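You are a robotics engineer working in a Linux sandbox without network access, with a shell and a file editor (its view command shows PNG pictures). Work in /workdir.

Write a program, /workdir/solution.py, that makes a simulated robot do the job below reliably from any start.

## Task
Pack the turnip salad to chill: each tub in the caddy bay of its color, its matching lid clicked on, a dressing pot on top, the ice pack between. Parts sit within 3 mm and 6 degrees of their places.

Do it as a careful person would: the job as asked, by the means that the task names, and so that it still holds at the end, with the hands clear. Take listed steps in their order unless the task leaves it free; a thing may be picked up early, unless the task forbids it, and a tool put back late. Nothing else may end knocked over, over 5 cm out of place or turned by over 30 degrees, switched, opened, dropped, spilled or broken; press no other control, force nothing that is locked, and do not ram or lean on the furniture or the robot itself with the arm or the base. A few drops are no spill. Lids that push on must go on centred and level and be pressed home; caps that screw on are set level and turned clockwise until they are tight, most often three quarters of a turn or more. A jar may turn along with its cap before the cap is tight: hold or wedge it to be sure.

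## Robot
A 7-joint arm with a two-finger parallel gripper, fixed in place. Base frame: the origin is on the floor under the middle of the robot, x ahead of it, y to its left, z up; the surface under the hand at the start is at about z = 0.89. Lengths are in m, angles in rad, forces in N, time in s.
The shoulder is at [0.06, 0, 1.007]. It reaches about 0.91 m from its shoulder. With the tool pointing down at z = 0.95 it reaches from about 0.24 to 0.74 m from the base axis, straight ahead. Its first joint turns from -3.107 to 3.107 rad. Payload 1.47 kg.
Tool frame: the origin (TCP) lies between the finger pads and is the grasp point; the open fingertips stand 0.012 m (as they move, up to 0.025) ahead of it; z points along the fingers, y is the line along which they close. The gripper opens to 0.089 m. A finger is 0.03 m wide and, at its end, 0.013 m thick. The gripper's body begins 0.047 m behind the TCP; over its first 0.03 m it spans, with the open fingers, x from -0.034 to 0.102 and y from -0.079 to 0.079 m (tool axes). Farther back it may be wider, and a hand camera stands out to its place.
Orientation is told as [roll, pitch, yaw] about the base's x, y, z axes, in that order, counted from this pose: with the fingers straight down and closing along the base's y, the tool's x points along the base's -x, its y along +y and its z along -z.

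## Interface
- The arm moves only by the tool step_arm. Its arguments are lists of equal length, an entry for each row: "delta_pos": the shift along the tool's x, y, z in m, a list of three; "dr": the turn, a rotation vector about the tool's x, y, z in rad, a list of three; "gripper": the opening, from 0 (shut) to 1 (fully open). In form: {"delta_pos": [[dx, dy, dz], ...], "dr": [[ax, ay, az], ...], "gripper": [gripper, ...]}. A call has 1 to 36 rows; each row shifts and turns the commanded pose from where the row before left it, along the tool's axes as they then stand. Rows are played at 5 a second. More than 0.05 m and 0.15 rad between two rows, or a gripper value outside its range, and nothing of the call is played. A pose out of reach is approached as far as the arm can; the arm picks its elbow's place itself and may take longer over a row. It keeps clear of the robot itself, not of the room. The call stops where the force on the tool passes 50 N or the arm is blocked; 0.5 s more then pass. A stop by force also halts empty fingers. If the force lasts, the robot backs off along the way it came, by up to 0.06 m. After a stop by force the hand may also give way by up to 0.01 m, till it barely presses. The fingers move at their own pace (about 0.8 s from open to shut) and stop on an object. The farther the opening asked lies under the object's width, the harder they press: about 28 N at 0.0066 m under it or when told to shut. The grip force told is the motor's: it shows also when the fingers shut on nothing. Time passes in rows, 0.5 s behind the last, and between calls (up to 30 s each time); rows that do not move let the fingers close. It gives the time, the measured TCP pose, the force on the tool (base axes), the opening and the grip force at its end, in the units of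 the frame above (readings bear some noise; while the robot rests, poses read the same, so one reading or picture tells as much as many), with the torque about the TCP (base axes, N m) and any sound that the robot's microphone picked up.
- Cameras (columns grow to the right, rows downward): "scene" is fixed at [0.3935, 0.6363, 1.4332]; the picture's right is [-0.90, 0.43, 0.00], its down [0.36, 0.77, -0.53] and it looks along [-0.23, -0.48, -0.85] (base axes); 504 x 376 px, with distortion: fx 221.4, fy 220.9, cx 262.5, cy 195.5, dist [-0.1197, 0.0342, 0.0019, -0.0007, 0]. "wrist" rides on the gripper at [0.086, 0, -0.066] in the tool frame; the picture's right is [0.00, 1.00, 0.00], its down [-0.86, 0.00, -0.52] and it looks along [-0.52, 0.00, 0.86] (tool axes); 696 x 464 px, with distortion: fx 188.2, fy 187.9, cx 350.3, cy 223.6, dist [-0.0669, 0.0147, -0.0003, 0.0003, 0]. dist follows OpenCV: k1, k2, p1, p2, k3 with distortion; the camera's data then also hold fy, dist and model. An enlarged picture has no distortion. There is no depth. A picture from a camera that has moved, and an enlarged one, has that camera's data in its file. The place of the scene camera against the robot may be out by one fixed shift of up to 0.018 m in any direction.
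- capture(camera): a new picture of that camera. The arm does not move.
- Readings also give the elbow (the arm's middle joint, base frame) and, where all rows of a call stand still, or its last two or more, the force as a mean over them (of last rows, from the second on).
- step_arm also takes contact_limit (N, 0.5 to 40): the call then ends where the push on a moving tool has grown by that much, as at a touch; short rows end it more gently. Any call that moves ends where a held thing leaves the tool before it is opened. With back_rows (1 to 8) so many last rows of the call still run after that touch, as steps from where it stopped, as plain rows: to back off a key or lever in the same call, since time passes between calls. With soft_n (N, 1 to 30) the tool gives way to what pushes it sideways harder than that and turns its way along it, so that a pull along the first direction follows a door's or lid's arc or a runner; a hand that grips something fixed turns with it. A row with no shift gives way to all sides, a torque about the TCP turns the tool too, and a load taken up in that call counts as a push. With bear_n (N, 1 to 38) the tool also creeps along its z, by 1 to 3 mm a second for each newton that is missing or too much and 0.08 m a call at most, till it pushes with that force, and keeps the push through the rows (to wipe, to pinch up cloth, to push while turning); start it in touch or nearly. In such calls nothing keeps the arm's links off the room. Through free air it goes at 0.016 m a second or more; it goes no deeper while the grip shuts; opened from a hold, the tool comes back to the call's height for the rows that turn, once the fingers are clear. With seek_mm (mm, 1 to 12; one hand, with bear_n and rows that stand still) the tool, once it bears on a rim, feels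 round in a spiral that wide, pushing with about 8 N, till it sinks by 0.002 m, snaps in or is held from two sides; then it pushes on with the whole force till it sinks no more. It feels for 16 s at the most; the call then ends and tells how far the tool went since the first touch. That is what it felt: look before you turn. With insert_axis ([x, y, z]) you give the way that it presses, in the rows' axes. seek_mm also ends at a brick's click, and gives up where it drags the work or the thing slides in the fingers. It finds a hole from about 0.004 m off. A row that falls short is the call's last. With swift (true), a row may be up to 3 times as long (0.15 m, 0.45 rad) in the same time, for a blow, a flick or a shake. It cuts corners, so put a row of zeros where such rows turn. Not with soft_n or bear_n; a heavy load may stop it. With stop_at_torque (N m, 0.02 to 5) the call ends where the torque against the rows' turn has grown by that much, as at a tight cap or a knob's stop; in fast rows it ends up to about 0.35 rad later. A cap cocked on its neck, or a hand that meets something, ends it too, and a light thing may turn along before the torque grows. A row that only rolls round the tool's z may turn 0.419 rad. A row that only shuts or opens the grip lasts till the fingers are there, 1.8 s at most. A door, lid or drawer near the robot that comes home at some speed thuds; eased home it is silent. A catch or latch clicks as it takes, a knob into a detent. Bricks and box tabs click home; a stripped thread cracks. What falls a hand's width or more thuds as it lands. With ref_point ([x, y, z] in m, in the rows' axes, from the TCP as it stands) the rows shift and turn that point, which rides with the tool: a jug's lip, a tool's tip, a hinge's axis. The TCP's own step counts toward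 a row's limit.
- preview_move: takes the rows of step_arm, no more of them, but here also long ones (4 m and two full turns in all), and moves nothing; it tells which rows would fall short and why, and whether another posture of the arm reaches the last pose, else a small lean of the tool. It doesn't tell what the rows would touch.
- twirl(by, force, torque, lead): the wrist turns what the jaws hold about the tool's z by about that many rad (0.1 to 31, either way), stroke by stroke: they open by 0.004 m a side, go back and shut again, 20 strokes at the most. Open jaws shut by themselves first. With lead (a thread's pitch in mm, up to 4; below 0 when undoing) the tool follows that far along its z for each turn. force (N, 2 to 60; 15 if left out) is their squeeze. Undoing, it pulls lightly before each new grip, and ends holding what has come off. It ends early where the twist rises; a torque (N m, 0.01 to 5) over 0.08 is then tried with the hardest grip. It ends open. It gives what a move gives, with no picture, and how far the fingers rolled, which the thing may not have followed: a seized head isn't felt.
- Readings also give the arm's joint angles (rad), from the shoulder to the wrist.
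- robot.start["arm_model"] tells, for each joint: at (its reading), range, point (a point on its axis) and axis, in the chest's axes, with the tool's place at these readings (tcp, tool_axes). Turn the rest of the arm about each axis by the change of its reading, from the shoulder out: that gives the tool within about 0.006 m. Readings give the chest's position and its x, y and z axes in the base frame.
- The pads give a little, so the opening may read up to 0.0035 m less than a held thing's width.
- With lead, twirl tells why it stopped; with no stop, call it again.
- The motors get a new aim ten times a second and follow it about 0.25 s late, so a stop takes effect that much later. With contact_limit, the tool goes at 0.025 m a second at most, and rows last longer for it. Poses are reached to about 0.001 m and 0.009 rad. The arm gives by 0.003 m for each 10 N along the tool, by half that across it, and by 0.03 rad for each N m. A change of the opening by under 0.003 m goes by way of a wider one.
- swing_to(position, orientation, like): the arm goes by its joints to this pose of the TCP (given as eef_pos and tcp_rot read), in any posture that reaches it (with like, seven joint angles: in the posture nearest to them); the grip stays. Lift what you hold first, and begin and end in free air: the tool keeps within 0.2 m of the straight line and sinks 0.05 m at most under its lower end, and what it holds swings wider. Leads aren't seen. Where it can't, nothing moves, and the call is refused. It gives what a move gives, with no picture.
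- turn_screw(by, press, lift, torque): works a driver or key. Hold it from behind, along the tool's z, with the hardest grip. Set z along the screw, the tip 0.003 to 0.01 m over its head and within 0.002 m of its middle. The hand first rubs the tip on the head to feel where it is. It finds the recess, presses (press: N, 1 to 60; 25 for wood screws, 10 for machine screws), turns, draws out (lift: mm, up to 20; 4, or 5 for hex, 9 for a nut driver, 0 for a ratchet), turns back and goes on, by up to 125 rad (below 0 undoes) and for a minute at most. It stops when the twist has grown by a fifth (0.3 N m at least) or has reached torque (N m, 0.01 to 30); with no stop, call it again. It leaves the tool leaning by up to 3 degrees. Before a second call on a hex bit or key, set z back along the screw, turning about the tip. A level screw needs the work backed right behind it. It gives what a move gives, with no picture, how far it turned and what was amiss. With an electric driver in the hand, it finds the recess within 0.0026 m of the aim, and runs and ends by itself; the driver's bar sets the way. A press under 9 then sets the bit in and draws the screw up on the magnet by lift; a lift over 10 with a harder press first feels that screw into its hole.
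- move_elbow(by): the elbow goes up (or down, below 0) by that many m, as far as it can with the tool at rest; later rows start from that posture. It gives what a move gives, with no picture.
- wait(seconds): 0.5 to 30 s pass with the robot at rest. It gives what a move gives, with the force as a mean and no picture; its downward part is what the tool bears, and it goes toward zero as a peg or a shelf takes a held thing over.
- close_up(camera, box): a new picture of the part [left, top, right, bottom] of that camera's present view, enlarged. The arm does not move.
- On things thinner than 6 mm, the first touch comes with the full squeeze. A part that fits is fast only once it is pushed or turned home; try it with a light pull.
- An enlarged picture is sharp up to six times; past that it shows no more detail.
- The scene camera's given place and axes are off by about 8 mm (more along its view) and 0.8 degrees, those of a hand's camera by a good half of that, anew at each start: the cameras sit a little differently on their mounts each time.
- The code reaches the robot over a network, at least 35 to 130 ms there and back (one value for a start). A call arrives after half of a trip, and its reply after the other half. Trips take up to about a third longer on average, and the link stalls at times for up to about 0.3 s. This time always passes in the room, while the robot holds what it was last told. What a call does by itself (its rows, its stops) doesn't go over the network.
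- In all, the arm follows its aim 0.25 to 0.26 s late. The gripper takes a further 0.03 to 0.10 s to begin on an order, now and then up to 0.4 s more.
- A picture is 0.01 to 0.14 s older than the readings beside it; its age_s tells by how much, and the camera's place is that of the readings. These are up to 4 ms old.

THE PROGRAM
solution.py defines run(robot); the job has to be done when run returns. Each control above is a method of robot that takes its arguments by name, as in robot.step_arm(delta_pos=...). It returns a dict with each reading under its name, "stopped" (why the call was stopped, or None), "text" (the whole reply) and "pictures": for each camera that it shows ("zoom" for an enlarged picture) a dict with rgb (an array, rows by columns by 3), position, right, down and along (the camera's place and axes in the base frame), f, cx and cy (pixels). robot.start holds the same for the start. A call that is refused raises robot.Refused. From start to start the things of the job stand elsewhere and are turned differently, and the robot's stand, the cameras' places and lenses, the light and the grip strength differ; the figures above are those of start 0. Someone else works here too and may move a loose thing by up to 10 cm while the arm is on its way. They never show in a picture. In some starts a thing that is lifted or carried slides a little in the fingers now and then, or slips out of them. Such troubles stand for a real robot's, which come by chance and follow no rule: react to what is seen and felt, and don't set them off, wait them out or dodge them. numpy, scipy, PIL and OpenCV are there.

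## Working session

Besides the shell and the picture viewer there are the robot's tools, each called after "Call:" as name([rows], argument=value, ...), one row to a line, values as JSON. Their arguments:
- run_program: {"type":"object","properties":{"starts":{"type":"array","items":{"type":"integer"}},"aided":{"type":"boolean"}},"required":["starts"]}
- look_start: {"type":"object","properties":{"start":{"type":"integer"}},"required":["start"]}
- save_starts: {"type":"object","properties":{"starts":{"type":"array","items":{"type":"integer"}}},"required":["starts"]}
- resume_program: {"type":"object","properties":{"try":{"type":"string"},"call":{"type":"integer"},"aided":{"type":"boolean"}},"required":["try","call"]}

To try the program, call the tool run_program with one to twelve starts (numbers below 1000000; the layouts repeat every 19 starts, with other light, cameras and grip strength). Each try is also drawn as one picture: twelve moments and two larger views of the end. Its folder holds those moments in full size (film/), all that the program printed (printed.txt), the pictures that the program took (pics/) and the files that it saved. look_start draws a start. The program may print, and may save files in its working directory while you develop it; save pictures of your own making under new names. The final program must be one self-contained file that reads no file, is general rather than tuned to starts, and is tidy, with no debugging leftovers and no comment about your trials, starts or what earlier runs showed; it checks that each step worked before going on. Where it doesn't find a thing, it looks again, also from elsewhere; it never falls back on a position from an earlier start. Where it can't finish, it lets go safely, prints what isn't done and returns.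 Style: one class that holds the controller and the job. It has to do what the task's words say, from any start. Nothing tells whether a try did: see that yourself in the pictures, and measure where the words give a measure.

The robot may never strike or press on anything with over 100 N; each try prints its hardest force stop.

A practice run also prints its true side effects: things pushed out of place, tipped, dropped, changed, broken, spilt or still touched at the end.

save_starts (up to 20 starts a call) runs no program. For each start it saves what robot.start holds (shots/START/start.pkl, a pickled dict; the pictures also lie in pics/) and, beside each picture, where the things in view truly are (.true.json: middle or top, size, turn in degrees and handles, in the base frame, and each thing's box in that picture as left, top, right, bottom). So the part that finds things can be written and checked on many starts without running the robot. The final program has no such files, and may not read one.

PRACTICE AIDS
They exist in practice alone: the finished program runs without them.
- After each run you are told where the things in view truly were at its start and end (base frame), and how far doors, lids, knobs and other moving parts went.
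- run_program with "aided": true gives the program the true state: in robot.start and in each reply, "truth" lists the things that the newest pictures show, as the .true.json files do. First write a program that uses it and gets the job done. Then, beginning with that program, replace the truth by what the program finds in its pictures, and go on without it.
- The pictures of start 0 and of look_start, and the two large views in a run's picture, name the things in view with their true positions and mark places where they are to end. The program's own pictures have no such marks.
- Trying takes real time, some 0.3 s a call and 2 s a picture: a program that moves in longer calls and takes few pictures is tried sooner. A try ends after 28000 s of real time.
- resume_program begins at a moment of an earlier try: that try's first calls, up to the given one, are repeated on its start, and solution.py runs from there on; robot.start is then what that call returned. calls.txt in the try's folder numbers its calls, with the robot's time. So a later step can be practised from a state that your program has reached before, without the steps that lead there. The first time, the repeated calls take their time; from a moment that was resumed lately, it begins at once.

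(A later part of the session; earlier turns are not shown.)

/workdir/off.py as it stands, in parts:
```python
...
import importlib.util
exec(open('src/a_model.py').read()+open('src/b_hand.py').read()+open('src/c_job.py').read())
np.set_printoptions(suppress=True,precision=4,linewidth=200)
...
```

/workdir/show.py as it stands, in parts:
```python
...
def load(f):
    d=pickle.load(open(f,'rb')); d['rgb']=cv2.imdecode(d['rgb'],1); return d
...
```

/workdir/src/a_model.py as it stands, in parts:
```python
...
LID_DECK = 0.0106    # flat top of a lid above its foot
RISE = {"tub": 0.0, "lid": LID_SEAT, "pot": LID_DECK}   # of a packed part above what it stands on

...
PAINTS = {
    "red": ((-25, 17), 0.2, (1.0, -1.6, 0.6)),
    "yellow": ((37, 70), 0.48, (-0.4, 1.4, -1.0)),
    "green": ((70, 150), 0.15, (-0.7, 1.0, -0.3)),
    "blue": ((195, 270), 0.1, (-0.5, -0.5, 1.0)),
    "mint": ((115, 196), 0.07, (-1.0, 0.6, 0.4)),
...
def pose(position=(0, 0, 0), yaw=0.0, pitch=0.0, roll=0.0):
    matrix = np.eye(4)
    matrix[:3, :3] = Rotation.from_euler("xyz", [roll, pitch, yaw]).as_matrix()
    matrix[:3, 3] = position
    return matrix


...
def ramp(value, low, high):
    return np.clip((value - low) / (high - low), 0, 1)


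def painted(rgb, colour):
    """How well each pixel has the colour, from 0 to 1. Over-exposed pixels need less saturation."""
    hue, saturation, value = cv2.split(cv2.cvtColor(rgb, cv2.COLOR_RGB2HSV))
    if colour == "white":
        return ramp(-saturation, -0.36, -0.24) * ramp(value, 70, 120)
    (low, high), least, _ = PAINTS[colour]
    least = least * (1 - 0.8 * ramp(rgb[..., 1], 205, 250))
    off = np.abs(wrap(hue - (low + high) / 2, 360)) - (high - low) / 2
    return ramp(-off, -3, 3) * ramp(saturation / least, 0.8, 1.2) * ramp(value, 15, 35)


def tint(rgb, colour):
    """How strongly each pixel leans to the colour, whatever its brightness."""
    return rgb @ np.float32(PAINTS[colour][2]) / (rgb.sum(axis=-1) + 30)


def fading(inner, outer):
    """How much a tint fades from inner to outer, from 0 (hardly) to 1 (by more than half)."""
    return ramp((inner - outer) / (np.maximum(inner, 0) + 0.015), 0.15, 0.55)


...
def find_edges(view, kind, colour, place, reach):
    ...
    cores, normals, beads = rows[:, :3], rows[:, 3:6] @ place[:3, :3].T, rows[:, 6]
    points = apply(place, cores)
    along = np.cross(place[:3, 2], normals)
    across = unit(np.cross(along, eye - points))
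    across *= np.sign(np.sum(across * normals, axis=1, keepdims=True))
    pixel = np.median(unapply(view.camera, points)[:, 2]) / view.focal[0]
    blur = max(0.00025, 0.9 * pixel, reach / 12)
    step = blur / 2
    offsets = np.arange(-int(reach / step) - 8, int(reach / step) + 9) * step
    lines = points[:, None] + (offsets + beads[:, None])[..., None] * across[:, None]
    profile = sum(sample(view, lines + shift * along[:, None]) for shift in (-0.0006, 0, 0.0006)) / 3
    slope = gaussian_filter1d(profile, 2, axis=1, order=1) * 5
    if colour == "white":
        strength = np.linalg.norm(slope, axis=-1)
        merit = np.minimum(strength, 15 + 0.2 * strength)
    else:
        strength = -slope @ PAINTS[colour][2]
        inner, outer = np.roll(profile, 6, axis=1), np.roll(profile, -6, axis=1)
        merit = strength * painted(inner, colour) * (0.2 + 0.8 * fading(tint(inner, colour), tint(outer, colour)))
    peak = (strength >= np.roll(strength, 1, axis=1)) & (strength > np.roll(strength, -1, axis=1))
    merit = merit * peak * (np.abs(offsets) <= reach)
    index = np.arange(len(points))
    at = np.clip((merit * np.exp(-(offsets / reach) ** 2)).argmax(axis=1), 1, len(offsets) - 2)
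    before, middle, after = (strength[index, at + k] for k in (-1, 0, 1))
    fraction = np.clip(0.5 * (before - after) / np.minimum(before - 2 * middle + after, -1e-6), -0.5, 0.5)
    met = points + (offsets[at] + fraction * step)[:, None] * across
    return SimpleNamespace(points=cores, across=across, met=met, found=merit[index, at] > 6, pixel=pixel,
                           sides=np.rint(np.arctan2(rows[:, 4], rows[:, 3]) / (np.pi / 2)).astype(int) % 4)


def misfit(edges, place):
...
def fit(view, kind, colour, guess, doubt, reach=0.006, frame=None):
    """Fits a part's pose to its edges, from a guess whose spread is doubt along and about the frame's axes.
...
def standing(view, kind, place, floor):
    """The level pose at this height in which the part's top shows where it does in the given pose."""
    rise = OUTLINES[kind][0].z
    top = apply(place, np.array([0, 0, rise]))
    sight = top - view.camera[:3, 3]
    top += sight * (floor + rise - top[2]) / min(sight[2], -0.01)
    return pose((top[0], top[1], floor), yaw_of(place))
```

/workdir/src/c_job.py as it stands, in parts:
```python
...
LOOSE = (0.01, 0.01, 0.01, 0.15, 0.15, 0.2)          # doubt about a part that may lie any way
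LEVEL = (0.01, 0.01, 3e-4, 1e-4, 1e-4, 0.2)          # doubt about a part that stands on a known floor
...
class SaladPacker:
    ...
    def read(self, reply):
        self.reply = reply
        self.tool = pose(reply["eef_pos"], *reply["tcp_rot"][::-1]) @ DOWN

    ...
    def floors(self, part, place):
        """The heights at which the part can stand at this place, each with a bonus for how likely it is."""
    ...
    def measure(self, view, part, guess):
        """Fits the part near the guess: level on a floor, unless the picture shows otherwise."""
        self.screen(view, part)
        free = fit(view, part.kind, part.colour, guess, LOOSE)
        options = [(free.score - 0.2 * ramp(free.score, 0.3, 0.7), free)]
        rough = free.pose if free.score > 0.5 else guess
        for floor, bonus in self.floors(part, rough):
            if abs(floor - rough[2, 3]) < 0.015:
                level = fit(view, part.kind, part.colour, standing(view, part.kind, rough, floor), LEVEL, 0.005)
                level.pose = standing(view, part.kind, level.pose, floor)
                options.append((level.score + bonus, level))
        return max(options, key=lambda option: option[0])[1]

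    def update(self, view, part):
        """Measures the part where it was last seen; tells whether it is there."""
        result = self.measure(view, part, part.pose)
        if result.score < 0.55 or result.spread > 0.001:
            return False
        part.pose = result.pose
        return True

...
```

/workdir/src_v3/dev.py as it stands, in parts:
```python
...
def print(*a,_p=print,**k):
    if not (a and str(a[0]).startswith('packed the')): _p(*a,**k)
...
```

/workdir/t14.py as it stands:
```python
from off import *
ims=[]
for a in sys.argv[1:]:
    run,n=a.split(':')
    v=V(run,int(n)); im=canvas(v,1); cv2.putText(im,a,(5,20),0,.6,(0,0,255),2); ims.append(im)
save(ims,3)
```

View /workdir/v/a.png

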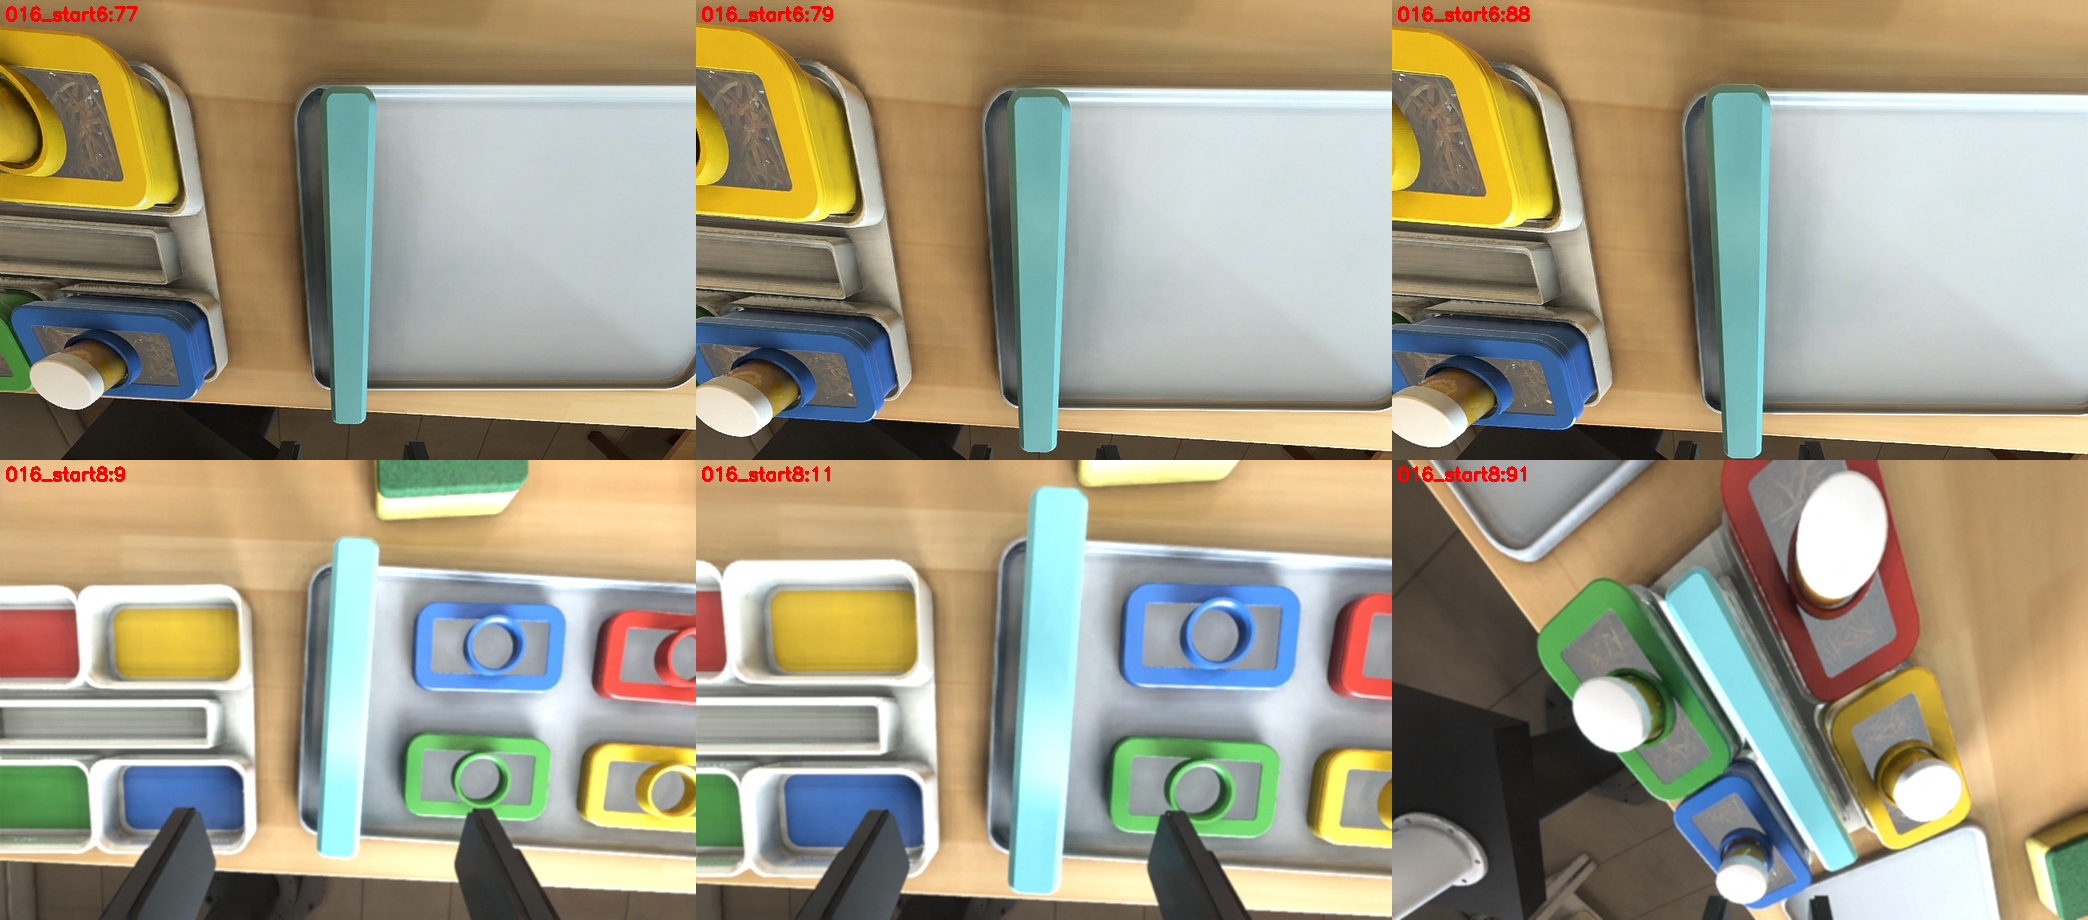

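```bash
cd /workdir && for s in 10 18 2 31 6; do grep -B2 -A4 "lower False" runs/016_start$s/log.txt | cut -c1-160; echo; done; grep -h "lower" runs/016*/log.txt | wc -l
```

```text
  p22 update green bay True sc 1.00 sp 0.09 z 0.8992 tilt 0.0 err [ 0.1 -0.5  0.2] yaw 0.1 truetilt 0
  p23 grip green tub d [-0.3  0.2  0.6] [-0.1 -0.4 -0.1] pitch 0.0 err [ 0.  -0.7 -0.3] yaw 0.3 truetilt 0
  lower False off [0.7 0.7 3.9] F [-0.4, 0.8, -1.5] [-0.01, 0.0, 0.01]
  p24 update green bay True sc 1.00 sp 0.09 z 0.8992 tilt 0.0 err [ 0.1 -0.5  0.2] yaw 0.1 truetilt 0
  p25 grip green tub d [-0.   0.1  0. ] [-0.1 -0.   0. ] pitch 0.01 err [ 0.5 -0.6 -0.4] yaw -0.6 truetilt 1
  lower True off [-0.5 -0.8 -0.7] F [0.9, 0.2, -2.1] [0.02, -0.01, -0.01]
  p26 update green tub True sc 0.95 sp 0.09 z 0.8992 tilt 0.0 err [0.3 0.2 0.2] yaw -0.3 truetilt 0
--
  p69 update blue lid True sc 0.96 sp 0.07 z 0.9432 tilt 0.0 err [ 0.5  0.2 -0.5] yaw 0.3 truetilt 0
  p70 grip pot for the blue lid d [-1.3 -0.   0.4] [-0.  -1.4 -0. ] pitch -0.0 err [-0.7 -0.   0.3] yaw 0.0 truetilt 0
  lower False off [ 0.2 -0.3  6.1] F [-0.9, 0.4, 0.2] [0.01, 0.02, -0.02]
  p71 update blue lid True sc 0.94 sp 0.07 z 0.9432 tilt 0.0 err [-0.4 -0.2 -0.5] yaw 0.3 truetilt 0
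  p72 grip pot for the blue lid d [ 1.1 -0.  -0.6] [0.  0.8 0. ] pitch 0.02 err [ 0.2 -0.1  0. ] yaw 0.0 truetilt 1
  lower True off [-0.  -0.8  0.5] F [-0.4, 0.9, 0.0] [-0.02, 0.07, 0.04]
  p73 update pot for the blue lid True sc 1.00 sp 0.10 z 0.9538 tilt 0.0 err [ 0.6 -0.  -0.2] yaw 0.0 truetilt 0

  p22 update green bay True sc 1.00 sp 0.11 z 0.8996 tilt 0.0 err [-0.3  0.2  0.6] yaw -0.5 truetilt 0
  p23 grip green tub d [ 0.1 -0.3  0.3] [-0.1 -0.1 -0. ] pitch -0.0 err [0.1 0.1 0.4] yaw -0.5 truetilt 0
  lower False off [ 0.2  0.4 14.5] F [0.5, 0.0, -2.5] [0.0, 0.0, 0.01]
  p24 update green bay True sc 1.00 sp 0.09 z 0.8996 tilt 0.0 err [-0.2  0.3  0.6] yaw -0.6 truetilt 0
  p25 grip green tub d [ 0.   0.1 -0. ] [-0.1  0.   0. ] pitch 0.0 err [ 0.5 -0.4  0.6] yaw -0.5 truetilt 0
  lower True off [ 0.4  0.6 -0.2] F [-1.2, -0.2, -0.3] [-0.01, 0.01, 0.0]
  p26 update green tub True sc 0.99 sp 0.09 z 0.8996 tilt 0.0 err [ 0.  -0.   0.6] yaw -0.5 truetilt 0
--
  p29 update blue bay True sc 1.00 sp 0.10 z 0.8996 tilt 0.0 err [-0.9 -0.4  0.6] yaw -0.6 truetilt 0
  p30 grip blue tub d [-0.1 -0.2  0.4] [ 0.  -0.1 -0. ] pitch 0.0 err [-0.4 -0.7 -0.4] yaw -0.4 truetilt 0
  lower False off [1.3 0.2 4.3] F [-0.2, 0.0, -0.7] [-0.01, 0.03, -0.03]
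  p31 update blue bay True sc 1.00 sp 0.11 z 0.8996 tilt 0.0 err [-0.8 -0.3  0.6] yaw -0.6 truetilt 0
  p32 grip blue tub d [-0.3  0.2  0.2] [-0.1 -0.1 -0.1] pitch 0.01 err [ 0.4  0.  -0.1] yaw -0.2 truetilt 0
  lower True off [-0.1 -0.9 -0.7] F [-0.7, -0.6, 0.1] [0.01, -0.01, -0.01]
  p33 update blue tub True sc 1.00 sp 0.08 z 0.8996 tilt 0.0 err [ 0.1 -0.5  0.6] yaw 0.1 truetilt 0
--
  p78 update ice pack True sc 0.94 sp 0.16 z 0.8944 tilt 0.0 err [ 0.5 -0.5  0.4] yaw -0.3 truetilt 0
  p80 grip ice pack d [-0.  -0.  -0.1] [ 0.  0. -0.] pitch 0.0 err [0.3 0.7 0.7] yaw -0.4 truetilt 1
  lower False off [0.6 0.9 7.3] F [-0.5, -1.3, -2.4] [-0.11, 0.11, 0.08]
  p81 grip ice pack d [-0. -0. -0.] [0. 0. 0.] pitch 0.0 err [0.2 0.4 0.2] yaw 0.3 truetilt 1
  lower True off [0.1 0.1 0.1] F [0.9, 0.0, -2.8] [-0.02, -0.05, 0.03]
  p82 update ice pack True sc 0.92 sp 0.23 z 0.8996 tilt 0.0 err [-0.7  0.3  0.6] yaw -0.2 truetilt 0
STEP pack ice pack True call 401 t 531.2 cpu 83 elb 1.15 j1 2.02

  p27 update blue bay True sc 1.00 sp 0.09 z 0.8991 tilt 0.0 err [-0.3 -0.2  0.1] yaw 0.0 truetilt 0
  p28 grip blue tub d [-1.1  0.   0.5] [-0.1 -0.4 -0.1] pitch 0.0 err [ 0.6 -0.3 -0.9] yaw 0.2 truetilt 0
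  lower False off [ 0.3  1.2 15.4] F [0.2, -1.6, -1.3] [0.05, -0.03, -0.01]
  p29 update blue bay True sc 1.00 sp 0.09 z 0.8991 tilt 0.0 err [-0.2 -0.4  0.1] yaw 0.1 truetilt 0
  p30 grip blue tub d [-0.1 -0.   0. ] [-0.  -0.1 -0. ] pitch 0.01 err [ 0.2 -1.  -0.4] yaw 0.0 truetilt 1
  lower True off [-0.3  0.6 -0.6] F [0.3, 0.4, -1.0] [0.0, 0.02, 0.02]
  p31 update blue tub True sc 0.99 sp 0.09 z 0.8991 tilt 0.0 err [-0.1 -0.1  0.1] yaw -0.2 truetilt 0

  p13 update red bay True sc 1.00 sp 0.13 z 0.8990 tilt 0.0 err [0.2 0.4 0. ] yaw -0.2 truetilt 0
  p14 grip red tub d [-0.3 -0.2 -0.1] [0.1 0.  0.1] pitch 0.0 err [-0.3  0.2 -0.2] yaw -0.4 truetilt 0
  lower False off [ 0.7  0.4 15.3] F [0.0, 0.2, -1.0] [-0.02, 0.0, 0.01]
  p15 update red bay True sc 1.00 sp 0.13 z 0.8990 tilt 0.0 err [0.2 0.3 0. ] yaw -0.2 truetilt 0
  p16 grip red tub d [-0.  0. -0.] [ 0. -0. -0.] pitch 0.0 err [ 0.   0.5 -0.1] yaw 0.1 truetilt 0
  lower True off [ 0.5  0.7 -0. ] F [-0.2, -0.1, -0.1] [0.04, -0.03, -0.03]
  p17 update red tub True sc 1.00 sp 0.09 z 0.8990 tilt 0.0 err [-0.3  0.2  0. ] yaw -0.5 truetilt 0

  p68 update blue lid True sc 0.99 sp 0.07 z 0.9430 tilt 0.0 err [ 0.7 -0.  -0.7] yaw 0.1 truetilt 0
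  p69 grip pot for the blue lid d [-0.6  0.4  0.1] [-0.3 -0.7  0. ] pitch 0.01 err [ 0.  -0.6 -0.8] yaw 0.0 truetilt 0
  lower False off [0.5 0.2 6.3] F [-1.6, 0.4, -0.6] [0.01, 0.02, 0.06]
  p70 update blue lid True sc 1.00 sp 0.07 z 0.9430 tilt 0.0 err [-0.4 -0.6 -0.7] yaw -0.1 truetilt 0
  p71 grip pot for the blue lid d [ 0.   0.3 -0. ] [-0.4 -0.  -0. ] pitch 0.02 err [-0.5 -0.4 -1.1] yaw 0.0 truetilt 1
  lower True off [0.1 0.3 0.3] F [0.2, -0.5, 0.8] [-0.01, 0.06, -0.03]
  p72 update pot for the blue lid True sc 1.00 sp 0.09 z 0.9536 tilt 0.0 err [ 0.1 -0.3 -0.4] yaw 0.0 truetilt 0

164
```

```bash
cd /workdir && python3 - <<'E'
s=open('src/c_job.py').read()
i=s.index('        free = fit(view, part.kind, part.colour, guess, LOOSE)'); j=s.index('    def update(self')
s=s[:i]+'''        free = fit(view, part.kind, part.colour, guess, LOOSE)
        sunk = free.pose[2, 3] < self.counter - 0.003
        options = [(0 if sunk else free.score - 0.2 * ramp(free.score, 0.3, 0.7), free)]
        for rough in (guess, free.pose):
            for floor, bonus in self.floors(part, rough):
                level = fit(view, part.kind, part.colour, standing(view, part.kind, rough, floor), LEVEL, 0.005)
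                level.pose = standing(view, part.kind, level.pose, floor)
                options.append((level.score + bonus, level))
            merit, best = max(options, key=lambda option: option[0])
            if merit > 1:
                break
        return best

'''+s[j:]
open('src/c_job.py','w').write(s)
E
cat t6.py | head -50; time python3 t15.py 0.6 | cut -c1-200
```

```text
from off import *
from multiprocessing import Pool
def work(f):
    v=V(f,None)
    if 'overlook' not in v.why or not v.T: return []
    o=Off(v,False); out=[]
    for c in COLOURS: o.bays[c].pose=(true_poses(v,'bay',c) or [np.eye(4)])[0]
    centre=v.camera[:2,3]
    for p in (o.bays.values() if 'find_caddy' in v.why else [p for p in o.loose if p.kind!='pot' or p is o.pots['red']]):
        T=true_poses(v,p.kind,p.colour); floor=v.counter+(BAY_FLOOR if p.kind=='bay' else TRAY_FLOOR)
        vis=[in_sight(o.screen(v,p),apply(P,loop(*OUTLINES[p.kind][0][:4],.005)[0])).mean()*(np.linalg.norm(P[:2,3]-centre)<.2) for P in T]
        hit=set()
        for rough,g in spot(v,p.kind,p.colour,centre,.28,floor):
            r=o.measure(v,p,g); d=[apart(P,r.pose) for P in T]; ok=bool(d) and min(d)<(.016 if p.kind!='ice' else .03)
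            if ok and np.argmin(d) in hit: continue
            if ok: hit.add(int(np.argmin(d)))
            out.append((f[5:-4],p.kind,p.colour,ok,round(vis[np.argmin(d)],2) if ok else 0,round(float(rough),2),round(float(r.score),2),round(r.spread*1000,2),r.pose[:3,3].round(3).tolist()))
        for i,x in enumerate(vis):
            if i not in hit and x>.9: out.append((f[5:-4],p.kind,p.colour,True,round(x,2),0,0,0,T[i][:3,3].round(3).tolist()))
    return out
if __name__=='__main__':
    fs=[f for a in sys.argv[1:] for f in sorted(glob.glob(f'runs/{a}*/p0[012]*.pkl'))]
    R=sum(Pool(2).map(work,fs),[]); pickle.dump(R,open('v/t6.pkl','wb'))
    for k in SOLIDS:
        t=np.array([r[5:7] for r in R if r[1]==k and r[3] and r[4]>.9]); f=np.array([r[5:7] for r in R if r[1]==k and not r[3]]+[(0,0)])
        print(k,len(t),'true rough',np.percentile(t[:,0],[0,5,25,50]).round(2),'fit',np.percentile(t[:,1],[0,5,25,50]).round(2),'| false',len(f),np.sort(f.sum(1))[-4:].round(2))
    print('weak true'); 
    for r in sorted([r for r in R if r[3] and r[4]>.9],key=lambda r:r[5]+r[6])[:10]: print(*r)
    print('strong false')
    for r in sorted([r for r in R if not r[3] and r[1]!='pot'],key=lambda r:-r[5]-r[6])[:8]: print(*r)
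update  231 med [0.35 0.27 0.19 0.   0.98 0.24] p95 [1.07 0.92 0.68 0.   1.   0.3 ] minscore 0.47 p10 0.75
update slot 144 med [0.23 0.34 0.27 0.   0.99 0.23] p95 [0.86 0.82 0.97 0.   1.   0.28] minscore 0.48 p10 0.82
hover  6 med [0.15 0.24 0.28 0.   1.   0.19] p95 [0.2  0.39 0.41 0.   1.   0.19] minscore 1.0 p10 1.0
discover  117 med [0.3  0.34 0.19 0.   0.8  0.25] p95 [1.39 1.26 0.62 0.   0.93 0.29] minscore 0.47 p10 0.67
grip  114 med [0.36 0.24 0.68 0.21 1.   0.  ] p95 [1.91 0.63 2.4  0.41 1.   0.  ] minscore 0.0 p10 1.0
('015_start13', 6, 'discover') False [[-1.42, 0.99, 0.43, 0.0, 0.74, 0.27], [-1.42, 0.99, 0.43, 0.0, 0.74, 0.27], [-1.38, 1.01, 0.43, 0.0, 0.75, 0.27]]
('015_start17', 78, 'grip') False [[-0.37, -0.34, 2.92, 0.11, 1.0, 0.0], [-0.37, -0.35, 3.19, 0.11, 1.0, 0.0], [-0.37, -0.37, 3.33, 0.11, 1.0, 0.0]]
('015_start2', 112, 'grip') False [[1.55, -0.19, 1.48, 0.06, 1.0, 0.0], [1.55, -0.19, 1.5, 0.06, 1.0, 0.0], [1.56, -0.19, 1.51, 0.06, 1.0, 0.0]]
('015_start5', 9, 'update') False [[-0.31, -0.92, -0.16, 0.0, 0.62, 0.28], [0.59, 0.43, -0.16, 0.0, 0.47, 0.28], [-0.32, -0.92, -0.16, 0.0, 0.62, 0.28]]
('015_start5', 10, 'discover') False [[0.04, 1.74, -0.16, 0.0, 0.49, 0.27], [0.04, 1.74, -0.16, 0.0, 0.49, 0.27], [0.04, 1.74, -0.16, 0.0, 0.49, 0.27]]
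('015_start5', 96, 'update') True [[1.2, -0.36, 0.04, 0.0, 0.64, 0.3], [1.19, -0.36, 0.04, 0.0, 0.64, 0.3], [1.24, 0.98, 0.04, 0.0, 0.51, 0.3]]
('015_start5', 98, 'update') True [[0.12, -0.29, 0.04, 0.0, 0.7, 0.2], [0.12, -0.29, 0.04, 0.0, 0.7, 0.2], [0.18, -1.13, 0.04, 0.0, 0.48, 0.26]]
('015_start6', 68, 'grip') False [[-2.58, -0.25, -0.55, 0.29, 1.0, 0.0], [-2.58, -0.26, -0.52, 0.29, 1.0, 0.0], [-2.58, -0.26, -0.5, 0.29, 1.0, 0.0]]
('015_start6', 80, 'update') False [[-12.37, -0.09, -0.19, 0.0, 0.72, 10.0], [0.05, -0.12, -0.19, 0.0, 1.0, 0.26], [0.05, -0.12, -0.19, 0.0, 1.0, 0.26]]
('015_start6', 92, 'update') False [[-0.21, -1.71, -0.19, 0.0, 0.6, 0.28], [-0.25, -2.81, -0.19, 0.0, 0.52, 0.32], [-0.25, -2.81, -0.19, 0.0, 0.52, 0.32]]
('016_start18', 6, 'discover') False [[-1.48, 0.29, 0.43, 0.0, 0.74, 0.28], [-1.48, 0.29, 0.43, 0.0, 0.74, 0.28], [-1.47, 0.29, 0.43, 0.0, 0.74, 0.29]]
('016_start19', 78, 'grip') False [[0.13, -0.19, 0.36, 0.06, 1.0, 0.0], [0.14, -0.21, 1.09, 0.06, 1.0, 0.0], [0.14, -0.21, 2.12, 0.06, 1.0, 0.0]]
('016_start6', 77, 'update') False [[0.36, -0.16, -0.22, 0.0, 0.94, 0.19], [0.36, -0.16, -0.22, 0.0, 0.93, 0.19], [0.35, -1.34, -0.22, 0.0, 0.65, 0.19]]
('016_start6', 79, 'update') False [[0.68, -0.02, -0.22, 0.0, 0.93, 0.2], [0.66, -1.18, -0.22, 0.0, 0.64, 0.22], [-1.47, -0.02, -0.22, 0.0, 0.79, 0.24]]
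('016_start6', 81, 'grip') False [[3.81, 0.17, -15.5, 0.17, 0.0, 0.0], [3.8, 0.18, -12.5, 0.17, 0.0, 0.0], [3.79, 0.18, -9.5, 0.17, 0.0, 0.0]]
('016_start6', 94, 'update') False [[0.37, -0.09, -0.22, 0.0, 0.9, 0.29], [-1.76, -0.07, -0.22, 0.0, 0.79, 0.23], [0.37, -0.09, -0.22, 0.0, 0.9, 0.28]]
('016_start6', 106, 'update') False [[0.25, -1.53, -0.22, 0.0, 0.64, 0.23], [0.31, -0.32, -0.22, 0.0, 0.99, 0.18], [0.31, -0.32, -0.22, 0.0, 0.99, 0.18]]
('016_start8', 9, 'update') False [[0.14, -0.16, 0.06, 0.0, 0.6, 0.24], [0.14, -0.16, 0.06, 0.0, 0.6, 0.24], [0.19, 1.04, 0.06, 0.0, 0.48, 0.27]]
('016_start8', 10, 'discover') False [[0.64, 0.22, 0.06, 0.0, 0.53, 0.23], [0.63, 0.22, 0.06, 0.0, 0.53, 0.23], [2.1, 3.08, 0.06, 0.0, 0.47, 0.29]]
real	1m53.087s
user	3m19.047s
sys	0m0.420s
```

```bash
cd /workdir && python3 - <<'E'
s=open('src/a_model.py').read()
def rep(a,b):
    global s
    assert s.count(a)==1,a
    s=s.replace(a,b)
rep('''    offsets = np.arange(-int(reach / step) - 8, int(reach / step) + 9) * step
''','''    chamfer = int(CHAMFER / step) if kind == "ice" else 0
    offsets = np.arange(-int(reach / step) - 8 - chamfer, int(reach / step) + 9) * step
''')
rep('''    if colour == "white":
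        strength = np.linalg.norm(slope, axis=-1)
        merit = np.minimum(strength, 15 + 0.2 * strength)
    else:
        strength = -slope @ PAINTS[colour][2]
        inner, outer = np.roll(profile, 6, axis=1), np.roll(profile, -6, axis=1)
        merit = strength * painted(inner, colour) * (0.2 + 0.8 * fading(tint(inner, colour), tint(outer, colour)))
''','''    inner, outer = np.roll(profile, 6, axis=1), np.roll(profile, -6, axis=1)
    if colour == "white":
        strength = np.linalg.norm(slope, axis=-1)
        merit = np.minimum(strength, 15 + 0.2 * strength)
    else:
        strength = -slope @ PAINTS[colour][2]
        merit = strength * painted(inner, colour) * (0.2 + 0.8 * fading(tint(inner, colour), tint(outer, colour)))
    if chamfer:
        # A chamfer that glares is whiter than the face within it, and ends where the brightness falls.
        face, fall = np.roll(inner, chamfer, axis=1), -slope[..., 1]
        glare = (painted(face, colour) > 0.5) & np.all(inner - face > (25, -10, -10), axis=-1) & (fall > merit)
        strength, merit = np.where(glare, fall, strength), np.where(glare, fall, merit)
''')
rep('''RISE = {''','''CHAMFER = 0.003      # round the ice pack's top
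RISE = {''')
open('src/a_model.py','w').write(s)
E
time python3 t15.py 0.7 | cut -c1-200
```

```text
update  231 med [0.28 0.27 0.19 0.   0.98 0.23] p95 [0.73 1.08 0.68 0.   1.   0.29] minscore 0.52 p10 0.86
update slot 144 med [0.2  0.31 0.27 0.   0.99 0.22] p95 [0.68 0.78 0.97 0.   1.   0.27] minscore 0.82 p10 0.96
hover  6 med [0.16 0.24 0.28 0.   0.99 0.19] p95 [0.2  0.39 0.41 0.   0.99 0.19] minscore 0.99 p10 0.99
discover  117 med [0.3  0.34 0.19 0.   0.81 0.24] p95 [1.25 1.   0.77 0.   0.96 0.29] minscore 0.58 p10 0.67
grip  114 med [0.37 0.25 0.69 0.21 1.   0.  ] p95 [1.91 0.6  2.55 0.41 1.   0.  ] minscore 1.0 p10 1.0
('014_start8', 6, 'discover') False [[0.17, -0.57, -0.21, 0.0, 0.67, 0.28], [0.17, -0.57, -0.21, 0.0, 0.67, 0.28], [0.17, -0.57, -0.21, 0.0, 0.67, 0.28]]
('015_start13', 6, 'discover') False [[-1.31, 1.0, 0.43, 0.0, 0.86, 0.28], [-1.29, 1.0, 0.43, 0.0, 0.84, 0.28], [-1.29, 1.0, 0.43, 0.0, 0.86, 0.26]]
('015_start17', 6, 'discover') False [[-0.8, 0.74, 0.84, 0.0, 0.66, 0.26], [-0.8, 0.74, 0.84, 0.0, 0.66, 0.26], [-0.8, 0.73, 0.84, 0.0, 0.66, 0.26]]
('015_start17', 78, 'grip') False [[-0.37, -0.34, 2.99, 0.11, 1.0, 0.0], [-0.37, -0.36, 3.23, 0.11, 1.0, 0.0], [-0.37, -0.37, 3.44, 0.11, 1.0, 0.0]]
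('015_start2', 112, 'grip') False [[1.55, -0.19, 1.49, 0.06, 1.0, 0.0], [1.56, -0.19, 1.5, 0.06, 1.0, 0.0], [1.56, -0.2, 1.52, 0.06, 1.0, 0.0]]
('015_start3', 6, 'discover') False [[0.26, -0.42, 0.42, 0.0, 0.69, 0.31], [0.26, -0.41, 0.42, 0.0, 0.69, 0.31], [0.26, -0.42, 0.42, 0.0, 0.69, 0.31]]
('015_start5', 6, 'discover') False [[0.07, -0.16, -0.16, 0.0, 0.61, 0.25], [0.07, -0.16, -0.16, 0.0, 0.61, 0.25], [0.07, -0.16, -0.16, 0.0, 0.61, 0.25]]
('015_start5', 9, 'update') False [[-0.29, -0.93, -0.16, 0.0, 0.89, 0.3], [0.55, 1.47, -0.16, 0.0, 0.76, 0.31], [-0.34, 1.47, -0.16, 0.0, 0.76, 0.28]]
('015_start5', 10, 'discover') False [[1.19, 0.3, -0.16, 0.0, 0.58, 0.28], [0.04, 1.7, -0.16, 0.0, 0.73, 0.27], [0.04, 1.7, -0.16, 0.0, 0.73, 0.27]]
('015_start6', 68, 'grip') False [[-2.58, -0.21, -0.53, 0.29, 1.0, 0.0], [-2.58, -0.21, -0.5, 0.29, 1.0, 0.0], [-2.58, -0.21, -0.47, 0.29, 1.0, 0.0]]
('015_start6', 76, 'discover') False [[-0.44, -0.4, -0.19, 0.0, 0.93, 0.16], [1.24, -0.58, -4.19, 0.0, 0.74, 0.26], [-0.44, -0.4, -0.19, 0.0, 0.93, 0.16]]
('015_start6', 80, 'update') False [[-11.04, -0.09, -0.19, 0.0, 0.73, 10.0], [-0.2, -0.12, -0.19, 0.0, 1.0, 0.25], [-0.2, -0.12, -0.19, 0.0, 1.0, 0.25]]
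('015_start6', 92, 'update') False [[-0.28, -1.87, -0.19, 0.0, 0.59, 0.27], [-0.31, -2.81, -0.19, 0.0, 0.52, 0.33], [-0.31, -2.81, -0.19, 0.0, 0.52, 0.33]]
('015_start9', 9, 'update') False [[0.5, -0.26, -0.18, 0.0, 0.9, 0.24], [0.5, -0.26, -0.18, 0.0, 0.9, 0.24], [1.18, 2.02, -0.18, 0.0, 0.65, 0.26]]
('016_start18', 6, 'discover') False [[-1.5, 0.29, 0.43, 0.0, 0.75, 0.28], [-1.5, 0.3, 0.43, 0.0, 0.75, 0.28], [-1.49, 0.29, 0.43, 0.0, 0.77, 0.28]]
('016_start19', 78, 'grip') False [[0.13, -0.17, 1.2, 0.06, 1.0, 0.0], [0.14, -0.18, 2.13, 0.06, 1.0, 0.0], [0.14, -0.21, 2.31, 0.06, 1.0, 0.0]]
('016_start6', 77, 'update') False [[0.34, -0.16, -0.22, 0.0, 0.93, 0.2], [-1.78, -0.16, -0.22, 0.0, 0.8, 0.23], [0.33, -1.43, -0.22, 0.0, 0.65, 0.2]]
('016_start6', 79, 'update') False [[0.64, -0.02, -0.22, 0.0, 0.92, 0.21], [0.66, -1.19, -0.22, 0.0, 0.65, 0.22], [-1.46, -0.01, -0.22, 0.0, 0.79, 0.24]]
('016_start6', 81, 'grip') False [[3.8, 0.17, -12.77, 0.17, 1.0, 0.0], [3.8, 0.19, -12.53, 0.17, 1.0, 0.0], [3.78, 0.19, -5.54, 0.17, 1.0, 0.0]]
('016_start6', 94, 'update') False [[0.36, -0.09, -0.22, 0.0, 0.87, 0.29], [-1.75, -0.06, -0.22, 0.0, 0.8, 0.23], [0.36, -0.09, -0.22, 0.0, 0.87, 0.29]]
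('016_start6', 106, 'update') False [[0.24, -1.56, -0.22, 0.0, 0.64, 0.23], [0.27, -0.31, -0.22, 0.0, 0.98, 0.18], [0.27, -0.31, -0.22, 0.0, 0.98, 0.18]]
('016_start6', 108, 'update') False [[0.52, -0.03, -0.22, 0.0, 0.94, 0.16], [0.49, -1.34, -0.22, 0.0, 0.62, 0.2], [0.52, -0.03, -0.22, 0.0, 0.94, 0.16]]
('016_start8', 10, 'discover') False [[0.62, 0.16, 0.06, 0.0, 0.64, 0.23], [0.62, 0.16, 0.06, 0.0, 0.64, 0.23], [0.61, 0.16, 0.06, 0.0, 0.64, 0.23]]
real	1m57.358s
user	3m41.831s
sys	0m0.312s
```

```bash
cd /workdir && cp src/a_model.py v/a_model_g1.py && python3 - <<'E'
s=open('src/a_model.py').read()
a='''        merit = strength * painted(inner, colour) * (0.2 + 0.8 * fading(tint(inner, colour), tint(outer, colour)))
'''
b='''        fade = fading(tint(inner, colour), tint(outer, colour))
        merit = strength * painted(inner, colour) * (fade if chamfer else 0.2 + 0.8 * fade)
'''
assert a in s
open('src/a_model.py','w').write(s.replace(a,b))
E
time python3 t15.py 0.7 | cut -c1-200 | grep -v "'discover'"
```

```text
update  231 med [0.27 0.27 0.19 0.   0.98 0.23] p95 [0.72 0.76 0.68 0.   1.   0.29] minscore 0.62 p10 0.87
update slot 144 med [0.2  0.31 0.27 0.   0.99 0.22] p95 [0.68 0.78 0.97 0.   1.   0.27] minscore 0.82 p10 0.96
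hover  6 med [0.16 0.24 0.28 0.   0.99 0.19] p95 [0.2  0.39 0.41 0.   0.99 0.19] minscore 0.99 p10 0.99
discover  117 med [0.3  0.3  0.19 0.   0.81 0.24] p95 [1.25 1.   0.77 0.   0.96 0.29] minscore 0.58 p10 0.66
grip  114 med [0.37 0.25 0.69 0.21 1.   0.  ] p95 [1.91 0.6  2.55 0.41 1.   0.  ] minscore 1.0 p10 1.0
('015_start17', 78, 'grip') False [[-0.37, -0.34, 2.99, 0.11, 1.0, 0.0], [-0.37, -0.36, 3.24, 0.11, 1.0, 0.0], [-0.37, -0.37, 3.44, 0.11, 1.0, 0.0]]
('015_start2', 112, 'grip') False [[1.55, -0.19, 1.49, 0.06, 1.0, 0.0], [1.56, -0.19, 1.5, 0.06, 1.0, 0.0], [1.56, -0.2, 1.52, 0.06, 1.0, 0.0]]
('015_start5', 9, 'update') False [[-0.29, -0.93, -0.16, 0.0, 0.89, 0.3], [0.55, 1.47, -0.16, 0.0, 0.76, 0.31], [-0.34, 1.47, -0.16, 0.0, 0.76, 0.28]]
('015_start6', 68, 'grip') False [[-2.58, -0.21, -0.52, 0.29, 1.0, 0.0], [-2.58, -0.21, -0.5, 0.29, 1.0, 0.0], [-2.58, -0.21, -0.47, 0.29, 1.0, 0.0]]
('015_start6', 92, 'update') False [[-0.25, -0.12, -0.19, 0.0, 0.99, 0.26], [-0.25, -0.12, -0.19, 0.0, 0.99, 0.26], [-19.37, -0.1, -0.19, 0.0, 0.68, 10.0]]
('015_start9', 9, 'update') False [[0.5, -0.26, -0.18, 0.0, 0.9, 0.24], [0.5, -0.26, -0.18, 0.0, 0.9, 0.24], [1.19, 2.0, -0.18, 0.0, 0.64, 0.26]]
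('016_start19', 78, 'grip') False [[0.13, -0.17, 1.2, 0.06, 1.0, 0.0], [0.14, -0.18, 2.13, 0.06, 1.0, 0.0], [0.14, -0.21, 2.31, 0.06, 1.0, 0.0]]
('016_start6', 77, 'update') False [[0.34, -0.16, -0.22, 0.0, 0.92, 0.2], [-1.78, -0.16, -0.22, 0.0, 0.8, 0.23], [0.35, -0.16, -0.22, 0.0, 0.93, 0.2]]
('016_start6', 79, 'update') False [[0.64, -0.02, -0.22, 0.0, 0.92, 0.21], [0.66, -1.19, -0.22, 0.0, 0.65, 0.22], [-1.46, -0.01, -0.22, 0.0, 0.79, 0.24]]
('016_start6', 81, 'grip') False [[3.8, 0.17, -12.77, 0.17, 1.0, 0.0], [3.8, 0.2, -12.53, 0.17, 1.0, 0.0], [3.78, 0.19, -5.54, 0.17, 1.0, 0.0]]
('016_start6', 106, 'update') False [[0.24, -1.56, -0.22, 0.0, 0.64, 0.23], [0.27, -0.31, -0.22, 0.0, 0.98, 0.18], [0.27, -0.31, -0.22, 0.0, 0.98, 0.18]]
('016_start6', 108, 'update') False [[0.52, -0.03, -0.22, 0.0, 0.94, 0.16], [0.49, -1.34, -0.22, 0.0, 0.62, 0.2], [0.52, -0.03, -0.22, 0.0, 0.94, 0.16]]
real	1m32.818s
user	3m0.529s
sys	0m0.258s
```

```bash
cd /workdir && cp v/a_model_g1.py src/a_model.py && python3 - <<'E'
s=open('src/c_job.py').read()
a='''        for rough in (guess, free.pose):
'''
b='''        beside = [guess @ pose((x, y, 0)) for x, y in itertools.product((-0.002, 0.002), repeat=2)]
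        for rough in (guess, free.pose, *beside):
'''
assert a in s
open('src/c_job.py','w').write(s.replace(a,b))
E
time python3 t15.py 0.7 | cut -c1-200 | grep -v "'discover'"
```

```text
update  231 med [0.27 0.27 0.19 0.   0.98 0.23] p95 [0.68 0.73 0.68 0.   1.   0.29] minscore 0.76 p10 0.88
update slot 144 med [0.2  0.31 0.27 0.   0.99 0.22] p95 [0.68 0.78 0.97 0.   1.   0.27] minscore 0.82 p10 0.96
hover  6 med [0.16 0.24 0.28 0.   0.99 0.19] p95 [0.2  0.39 0.41 0.   0.99 0.19] minscore 0.99 p10 0.99
discover  117 med [0.3  0.34 0.19 0.   0.81 0.24] p95 [1.19 1.   0.62 0.   0.96 0.29] minscore 0.61 p10 0.69
grip  114 med [0.37 0.25 0.69 0.21 1.   0.  ] p95 [1.91 0.6  2.55 0.41 1.   0.  ] minscore 1.0 p10 1.0
('015_start17', 78, 'grip') False [[-0.37, -0.34, 2.99, 0.11, 1.0, 0.0], [-0.37, -0.36, 3.23, 0.11, 1.0, 0.0], [-0.37, -0.37, 3.44, 0.11, 1.0, 0.0]]
('015_start2', 112, 'grip') False [[1.55, -0.19, 1.49, 0.06, 1.0, 0.0], [1.56, -0.19, 1.5, 0.06, 1.0, 0.0], [1.56, -0.2, 1.52, 0.06, 1.0, 0.0]]
('015_start5', 9, 'update') False [[-0.29, -0.93, -0.16, 0.0, 0.89, 0.3], [0.53, 1.47, -0.16, 0.0, 0.76, 0.31], [-0.26, -0.93, -0.16, 0.0, 0.89, 0.31]]
('015_start6', 68, 'grip') False [[-2.58, -0.21, -0.53, 0.29, 1.0, 0.0], [-2.58, -0.21, -0.5, 0.29, 1.0, 0.0], [-2.58, -0.21, -0.47, 0.29, 1.0, 0.0]]
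('016_start19', 78, 'grip') False [[0.13, -0.17, 1.2, 0.06, 1.0, 0.0], [0.14, -0.18, 2.13, 0.06, 1.0, 0.0], [0.14, -0.21, 2.31, 0.06, 1.0, 0.0]]
('016_start6', 79, 'update') False [[0.64, -0.02, -0.22, 0.0, 0.92, 0.21], [-1.47, -0.01, -0.22, 0.0, 0.79, 0.24], [0.64, -0.02, -0.22, 0.0, 0.92, 0.21]]
('016_start6', 81, 'grip') False [[3.8, 0.17, -12.77, 0.17, 1.0, 0.0], [3.8, 0.19, -12.53, 0.17, 1.0, 0.0], [3.78, 0.19, -5.54, 0.17, 1.0, 0.0]]
real	2m26.920s
user	4m43.363s
sys	0m0.317s
```

```bash
cd /workdir && time python3 t6.py 016 | cut -c1-170
```

```text
bay 52 true rough [0.73 0.92 1.   1.  ] fit [0.4  0.69 0.86 0.99] | false 59 [0.99 1.01 1.08 1.85]
tub 49 true rough [0.8  0.85 0.94 0.99] fit [0.7  0.71 0.79 0.88] | false 32 [0.8  0.8  0.85 0.87]
lid 54 true rough [1. 1. 1. 1.] fit [0.63 0.68 0.78 0.84] | false 55 [0.79 0.81 0.82 0.83]
pot 80 true rough [0.68 0.7  0.77 0.82] fit [0.73 0.84 0.91 0.93] | false 292 [1.52 1.54 1.57 1.6 ]
ice 18 true rough [0.49 0.51 0.56 0.63] fit [0.34 0.6  0.76 0.86] | false 9 [0.74 0.76 0.82 0.89]
weak true
016_start10/p008 ice mint True 0.94 0.72 0.34 0.53 [0.695, 0.195, 0.894]
016_start31/p000 bay blue True 1.0 0.73 0.4 0.22 [0.417, 0.157, 0.899]
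016_start8/p006 ice mint True 1.0 0.53 0.71 0.29 [0.636, 0.239, 0.894]
016_start10/p006 ice mint True 1.0 0.51 0.74 0.24 [0.674, 0.205, 0.894]
016_start16/p006 ice mint True 1.0 0.54 0.76 0.27 [0.593, 0.197, 0.894]
016_start18/p006 ice mint True 1.0 0.54 0.76 0.28 [0.601, 0.172, 0.894]
016_start19/p000 bay blue True 1.0 0.87 0.46 0.15 [0.361, 0.203, 0.899]
016_start2/p006 ice mint True 1.0 0.49 0.85 0.22 [0.485, 0.228, 0.894]
016_start19/p008 ice mint True 0.97 0.62 0.86 0.22 [0.51, 0.137, 0.894]
016_start31/p007 ice mint True 1.0 0.63 0.89 0.19 [0.538, 0.134, 0.894]
strong false
016_start101/p000 bay green False 0 0.85 1.0 0.9 [0.675, 0.246, 0.899]
016_start8/p000 bay blue False 0 0.54 0.54 1.82 [0.746, 0.169, 0.899]
016_start31/p000 bay green False 0 0.44 0.57 0.46 [0.242, 0.495, 0.899]
016_start2/p000 bay green False 0 0.52 0.47 0.68 [0.662, 0.313, 0.899]
016_start24/p000 bay green False 0 0.52 0.46 0.73 [0.712, 0.342, 0.899]
016_start19/p000 bay green False 0 0.4 0.52 1.72 [0.233, 0.495, 0.899]
016_start101/p000 bay green False 0 0.45 0.47 0.37 [0.234, 0.522, 0.899]
016_start4/p000 bay green False 0 0.45 0.47 0.36 [0.3, 0.505, 0.899]
real	2m27.320s
user	4m28.594s
sys	0m2.778s
```

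```bash
cd /workdir && python3 - <<'E'
import pickle
R=pickle.load(open('v/t6.pkl','rb'))
for r in sorted([r for r in R if r[1]=='pot' and not r[3] and r[5]>.6 and r[6]>.45],key=lambda r:-r[5]-r[6]): print(*r)
print()
for r in sorted([r for r in R if r[1]=='bay' and r[3]],key=lambda r:r[6])[:6]: print(*r)
E
grep -h "discover pot" runs/016*/log.txt | awk '{print}' | python3 -c "
import sys,re
for l in sys.stdin:
    m=re.search(r'err \[(.*?)\]',l)
    if not m or max(abs(float(x)) for x in m[1].split())>3: print(l.strip())"; python3 t14.py 016_start31:0 016_start101:0 016_start10:8
```

```text
016_start100/p008 pot white False 0 0.61 0.99 0.31 [0.661, 0.073, 0.894]
016_start6/p008 pot white False 0 0.72 0.85 0.19 [0.558, 0.039, 0.894]
016_start8/p010 pot white False 0 0.64 0.9 0.33 [0.732, 0.202, 0.894]
016_start10/p008 pot white False 0 0.62 0.9 0.31 [0.8, 0.012, 0.894]
016_start16/p008 pot white False 0 0.68 0.81 0.31 [0.73, 0.007, 0.894]
016_start6/p008 pot white False 0 0.7 0.78 0.19 [0.617, 0.105, 0.894]
016_start18/p008 pot white False 0 0.68 0.79 0.23 [0.641, 0.071, 0.894]
016_start2/p008 pot white False 0 0.68 0.79 0.18 [0.588, 0.195, 0.894]
016_start101/p008 pot white False 0 0.64 0.8 0.2 [0.617, 0.106, 0.894]
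016_start16/p008 pot white False 0 0.67 0.77 0.19 [0.696, 0.159, 0.894]
016_start16/p008 pot white False 0 0.65 0.79 0.25 [0.786, 0.075, 0.894]
016_start18/p008 pot white False 0 0.62 0.82 0.24 [0.73, -0.019, 0.894]
016_start19/p008 pot white False 0 0.68 0.76 0.26 [0.613, 0.104, 0.894]
016_start100/p008 pot white False 0 0.62 0.81 0.22 [0.633, 0.223, 0.894]
016_start24/p008 pot white False 0 0.62 0.79 0.21 [0.633, 0.223, 0.894]
016_start4/p008 pot white False 0 0.66 0.75 0.24 [0.632, 0.041, 0.895]
016_start2/p008 pot white False 0 0.62 0.78 0.24 [0.688, 0.112, 0.894]
016_start8/p010 pot white False 0 0.63 0.77 0.26 [0.668, 0.146, 0.894]
016_start10/p008 pot white False 0 0.66 0.73 0.19 [0.715, 0.103, 0.894]
016_start10/p008 pot white False 0 0.63 0.76 0.2 [0.776, 0.163, 0.894]
016_start4/p008 pot white False 0 0.63 0.76 0.29 [0.693, 0.104, 0.895]
016_start101/p008 pot white False 0 0.65 0.73 0.23 [0.56, 0.043, 0.894]
016_start18/p008 pot white False 0 0.67 0.71 0.22 [0.704, 0.132, 0.894]
016_start8/p013 pot white False 0 0.66 0.72 0.22 [0.736, 0.197, 0.894]
016_start8/p013 pot white False 0 0.65 0.71 0.3 [0.761, 0.049, 0.894]
016_start2/p008 pot white False 0 0.64 0.71 0.21 [0.534, 0.129, 0.894]
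016_start6/p008 pot white False 0 0.65 0.7 0.29 [0.653, -0.042, 0.894]
016_start8/p008 pot white False 0 0.64 0.71 0.18 [0.738, 0.196, 0.894]
016_start8/p013 pot white False 0 0.64 0.71 0.25 [0.673, 0.135, 0.894]
016_start2/p008 pot white False 0 0.63 0.71 0.26 [0.626, 0.05, 0.894]
016_start31/p009 pot white False 0 0.61 0.73 0.29 [0.643, 0.093, 0.894]
016_start101/p008 pot white False 0 0.61 0.72 0.28 [0.653, -0.041, 0.894]
016_start8/p013 pot white False 0 0.64 0.69 0.22 [0.829, 0.105, 0.894]
016_start8/p008 pot white False 0 0.64 0.68 0.21 [0.677, 0.137, 0.894]
016_start100/p008 pot white False 0 0.65 0.66 0.31 [0.719, 0.137, 0.894]
016_start8/p008 pot white False 0 0.64 0.67 0.3 [0.761, 0.049, 0.894]
016_start4/p008 pot white False 0 0.62 0.68 0.28 [0.72, -0.046, 0.895]
016_start10/p008 pot white False 0 0.62 0.67 0.28 [0.86, 0.076, 0.894]
016_start100/p008 pot white False 0 0.61 0.67 0.23 [0.574, 0.161, 0.894]
016_start18/p008 pot white False 0 0.63 0.64 0.32 [0.789, 0.046, 0.894]
016_start8/p008 pot white False 0 0.65 0.62 0.28 [0.822, 0.108, 0.894]
016_start24/p008 pot white False 0 0.61 0.65 0.32 [0.72, 0.138, 0.894]
016_start19/p008 pot white False 0 0.61 0.64 0.35 [0.65, -0.043, 0.894]
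016_start6/p008 pot white False 0 0.62 0.59 0.3 [0.71, 0.024, 0.894]

016_start31/p000 bay blue True 1.0 0.73 0.4 0.22 [0.417, 0.157, 0.899]
016_start19/p000 bay blue True 1.0 0.87 0.46 0.15 [0.361, 0.203, 0.899]
016_start31/p001 bay green True 1.0 1.0 0.66 0.2 [0.334, 0.239, 0.899]
016_start18/p000 bay yellow True 1.0 1.0 0.71 0.14 [0.554, 0.315, 0.899]
016_start4/p000 bay yellow True 1.0 1.0 0.72 0.14 [0.507, 0.283, 0.899]
016_start18/p000 bay red True 1.0 1.0 0.73 0.14 [0.475, 0.392, 0.899]
```

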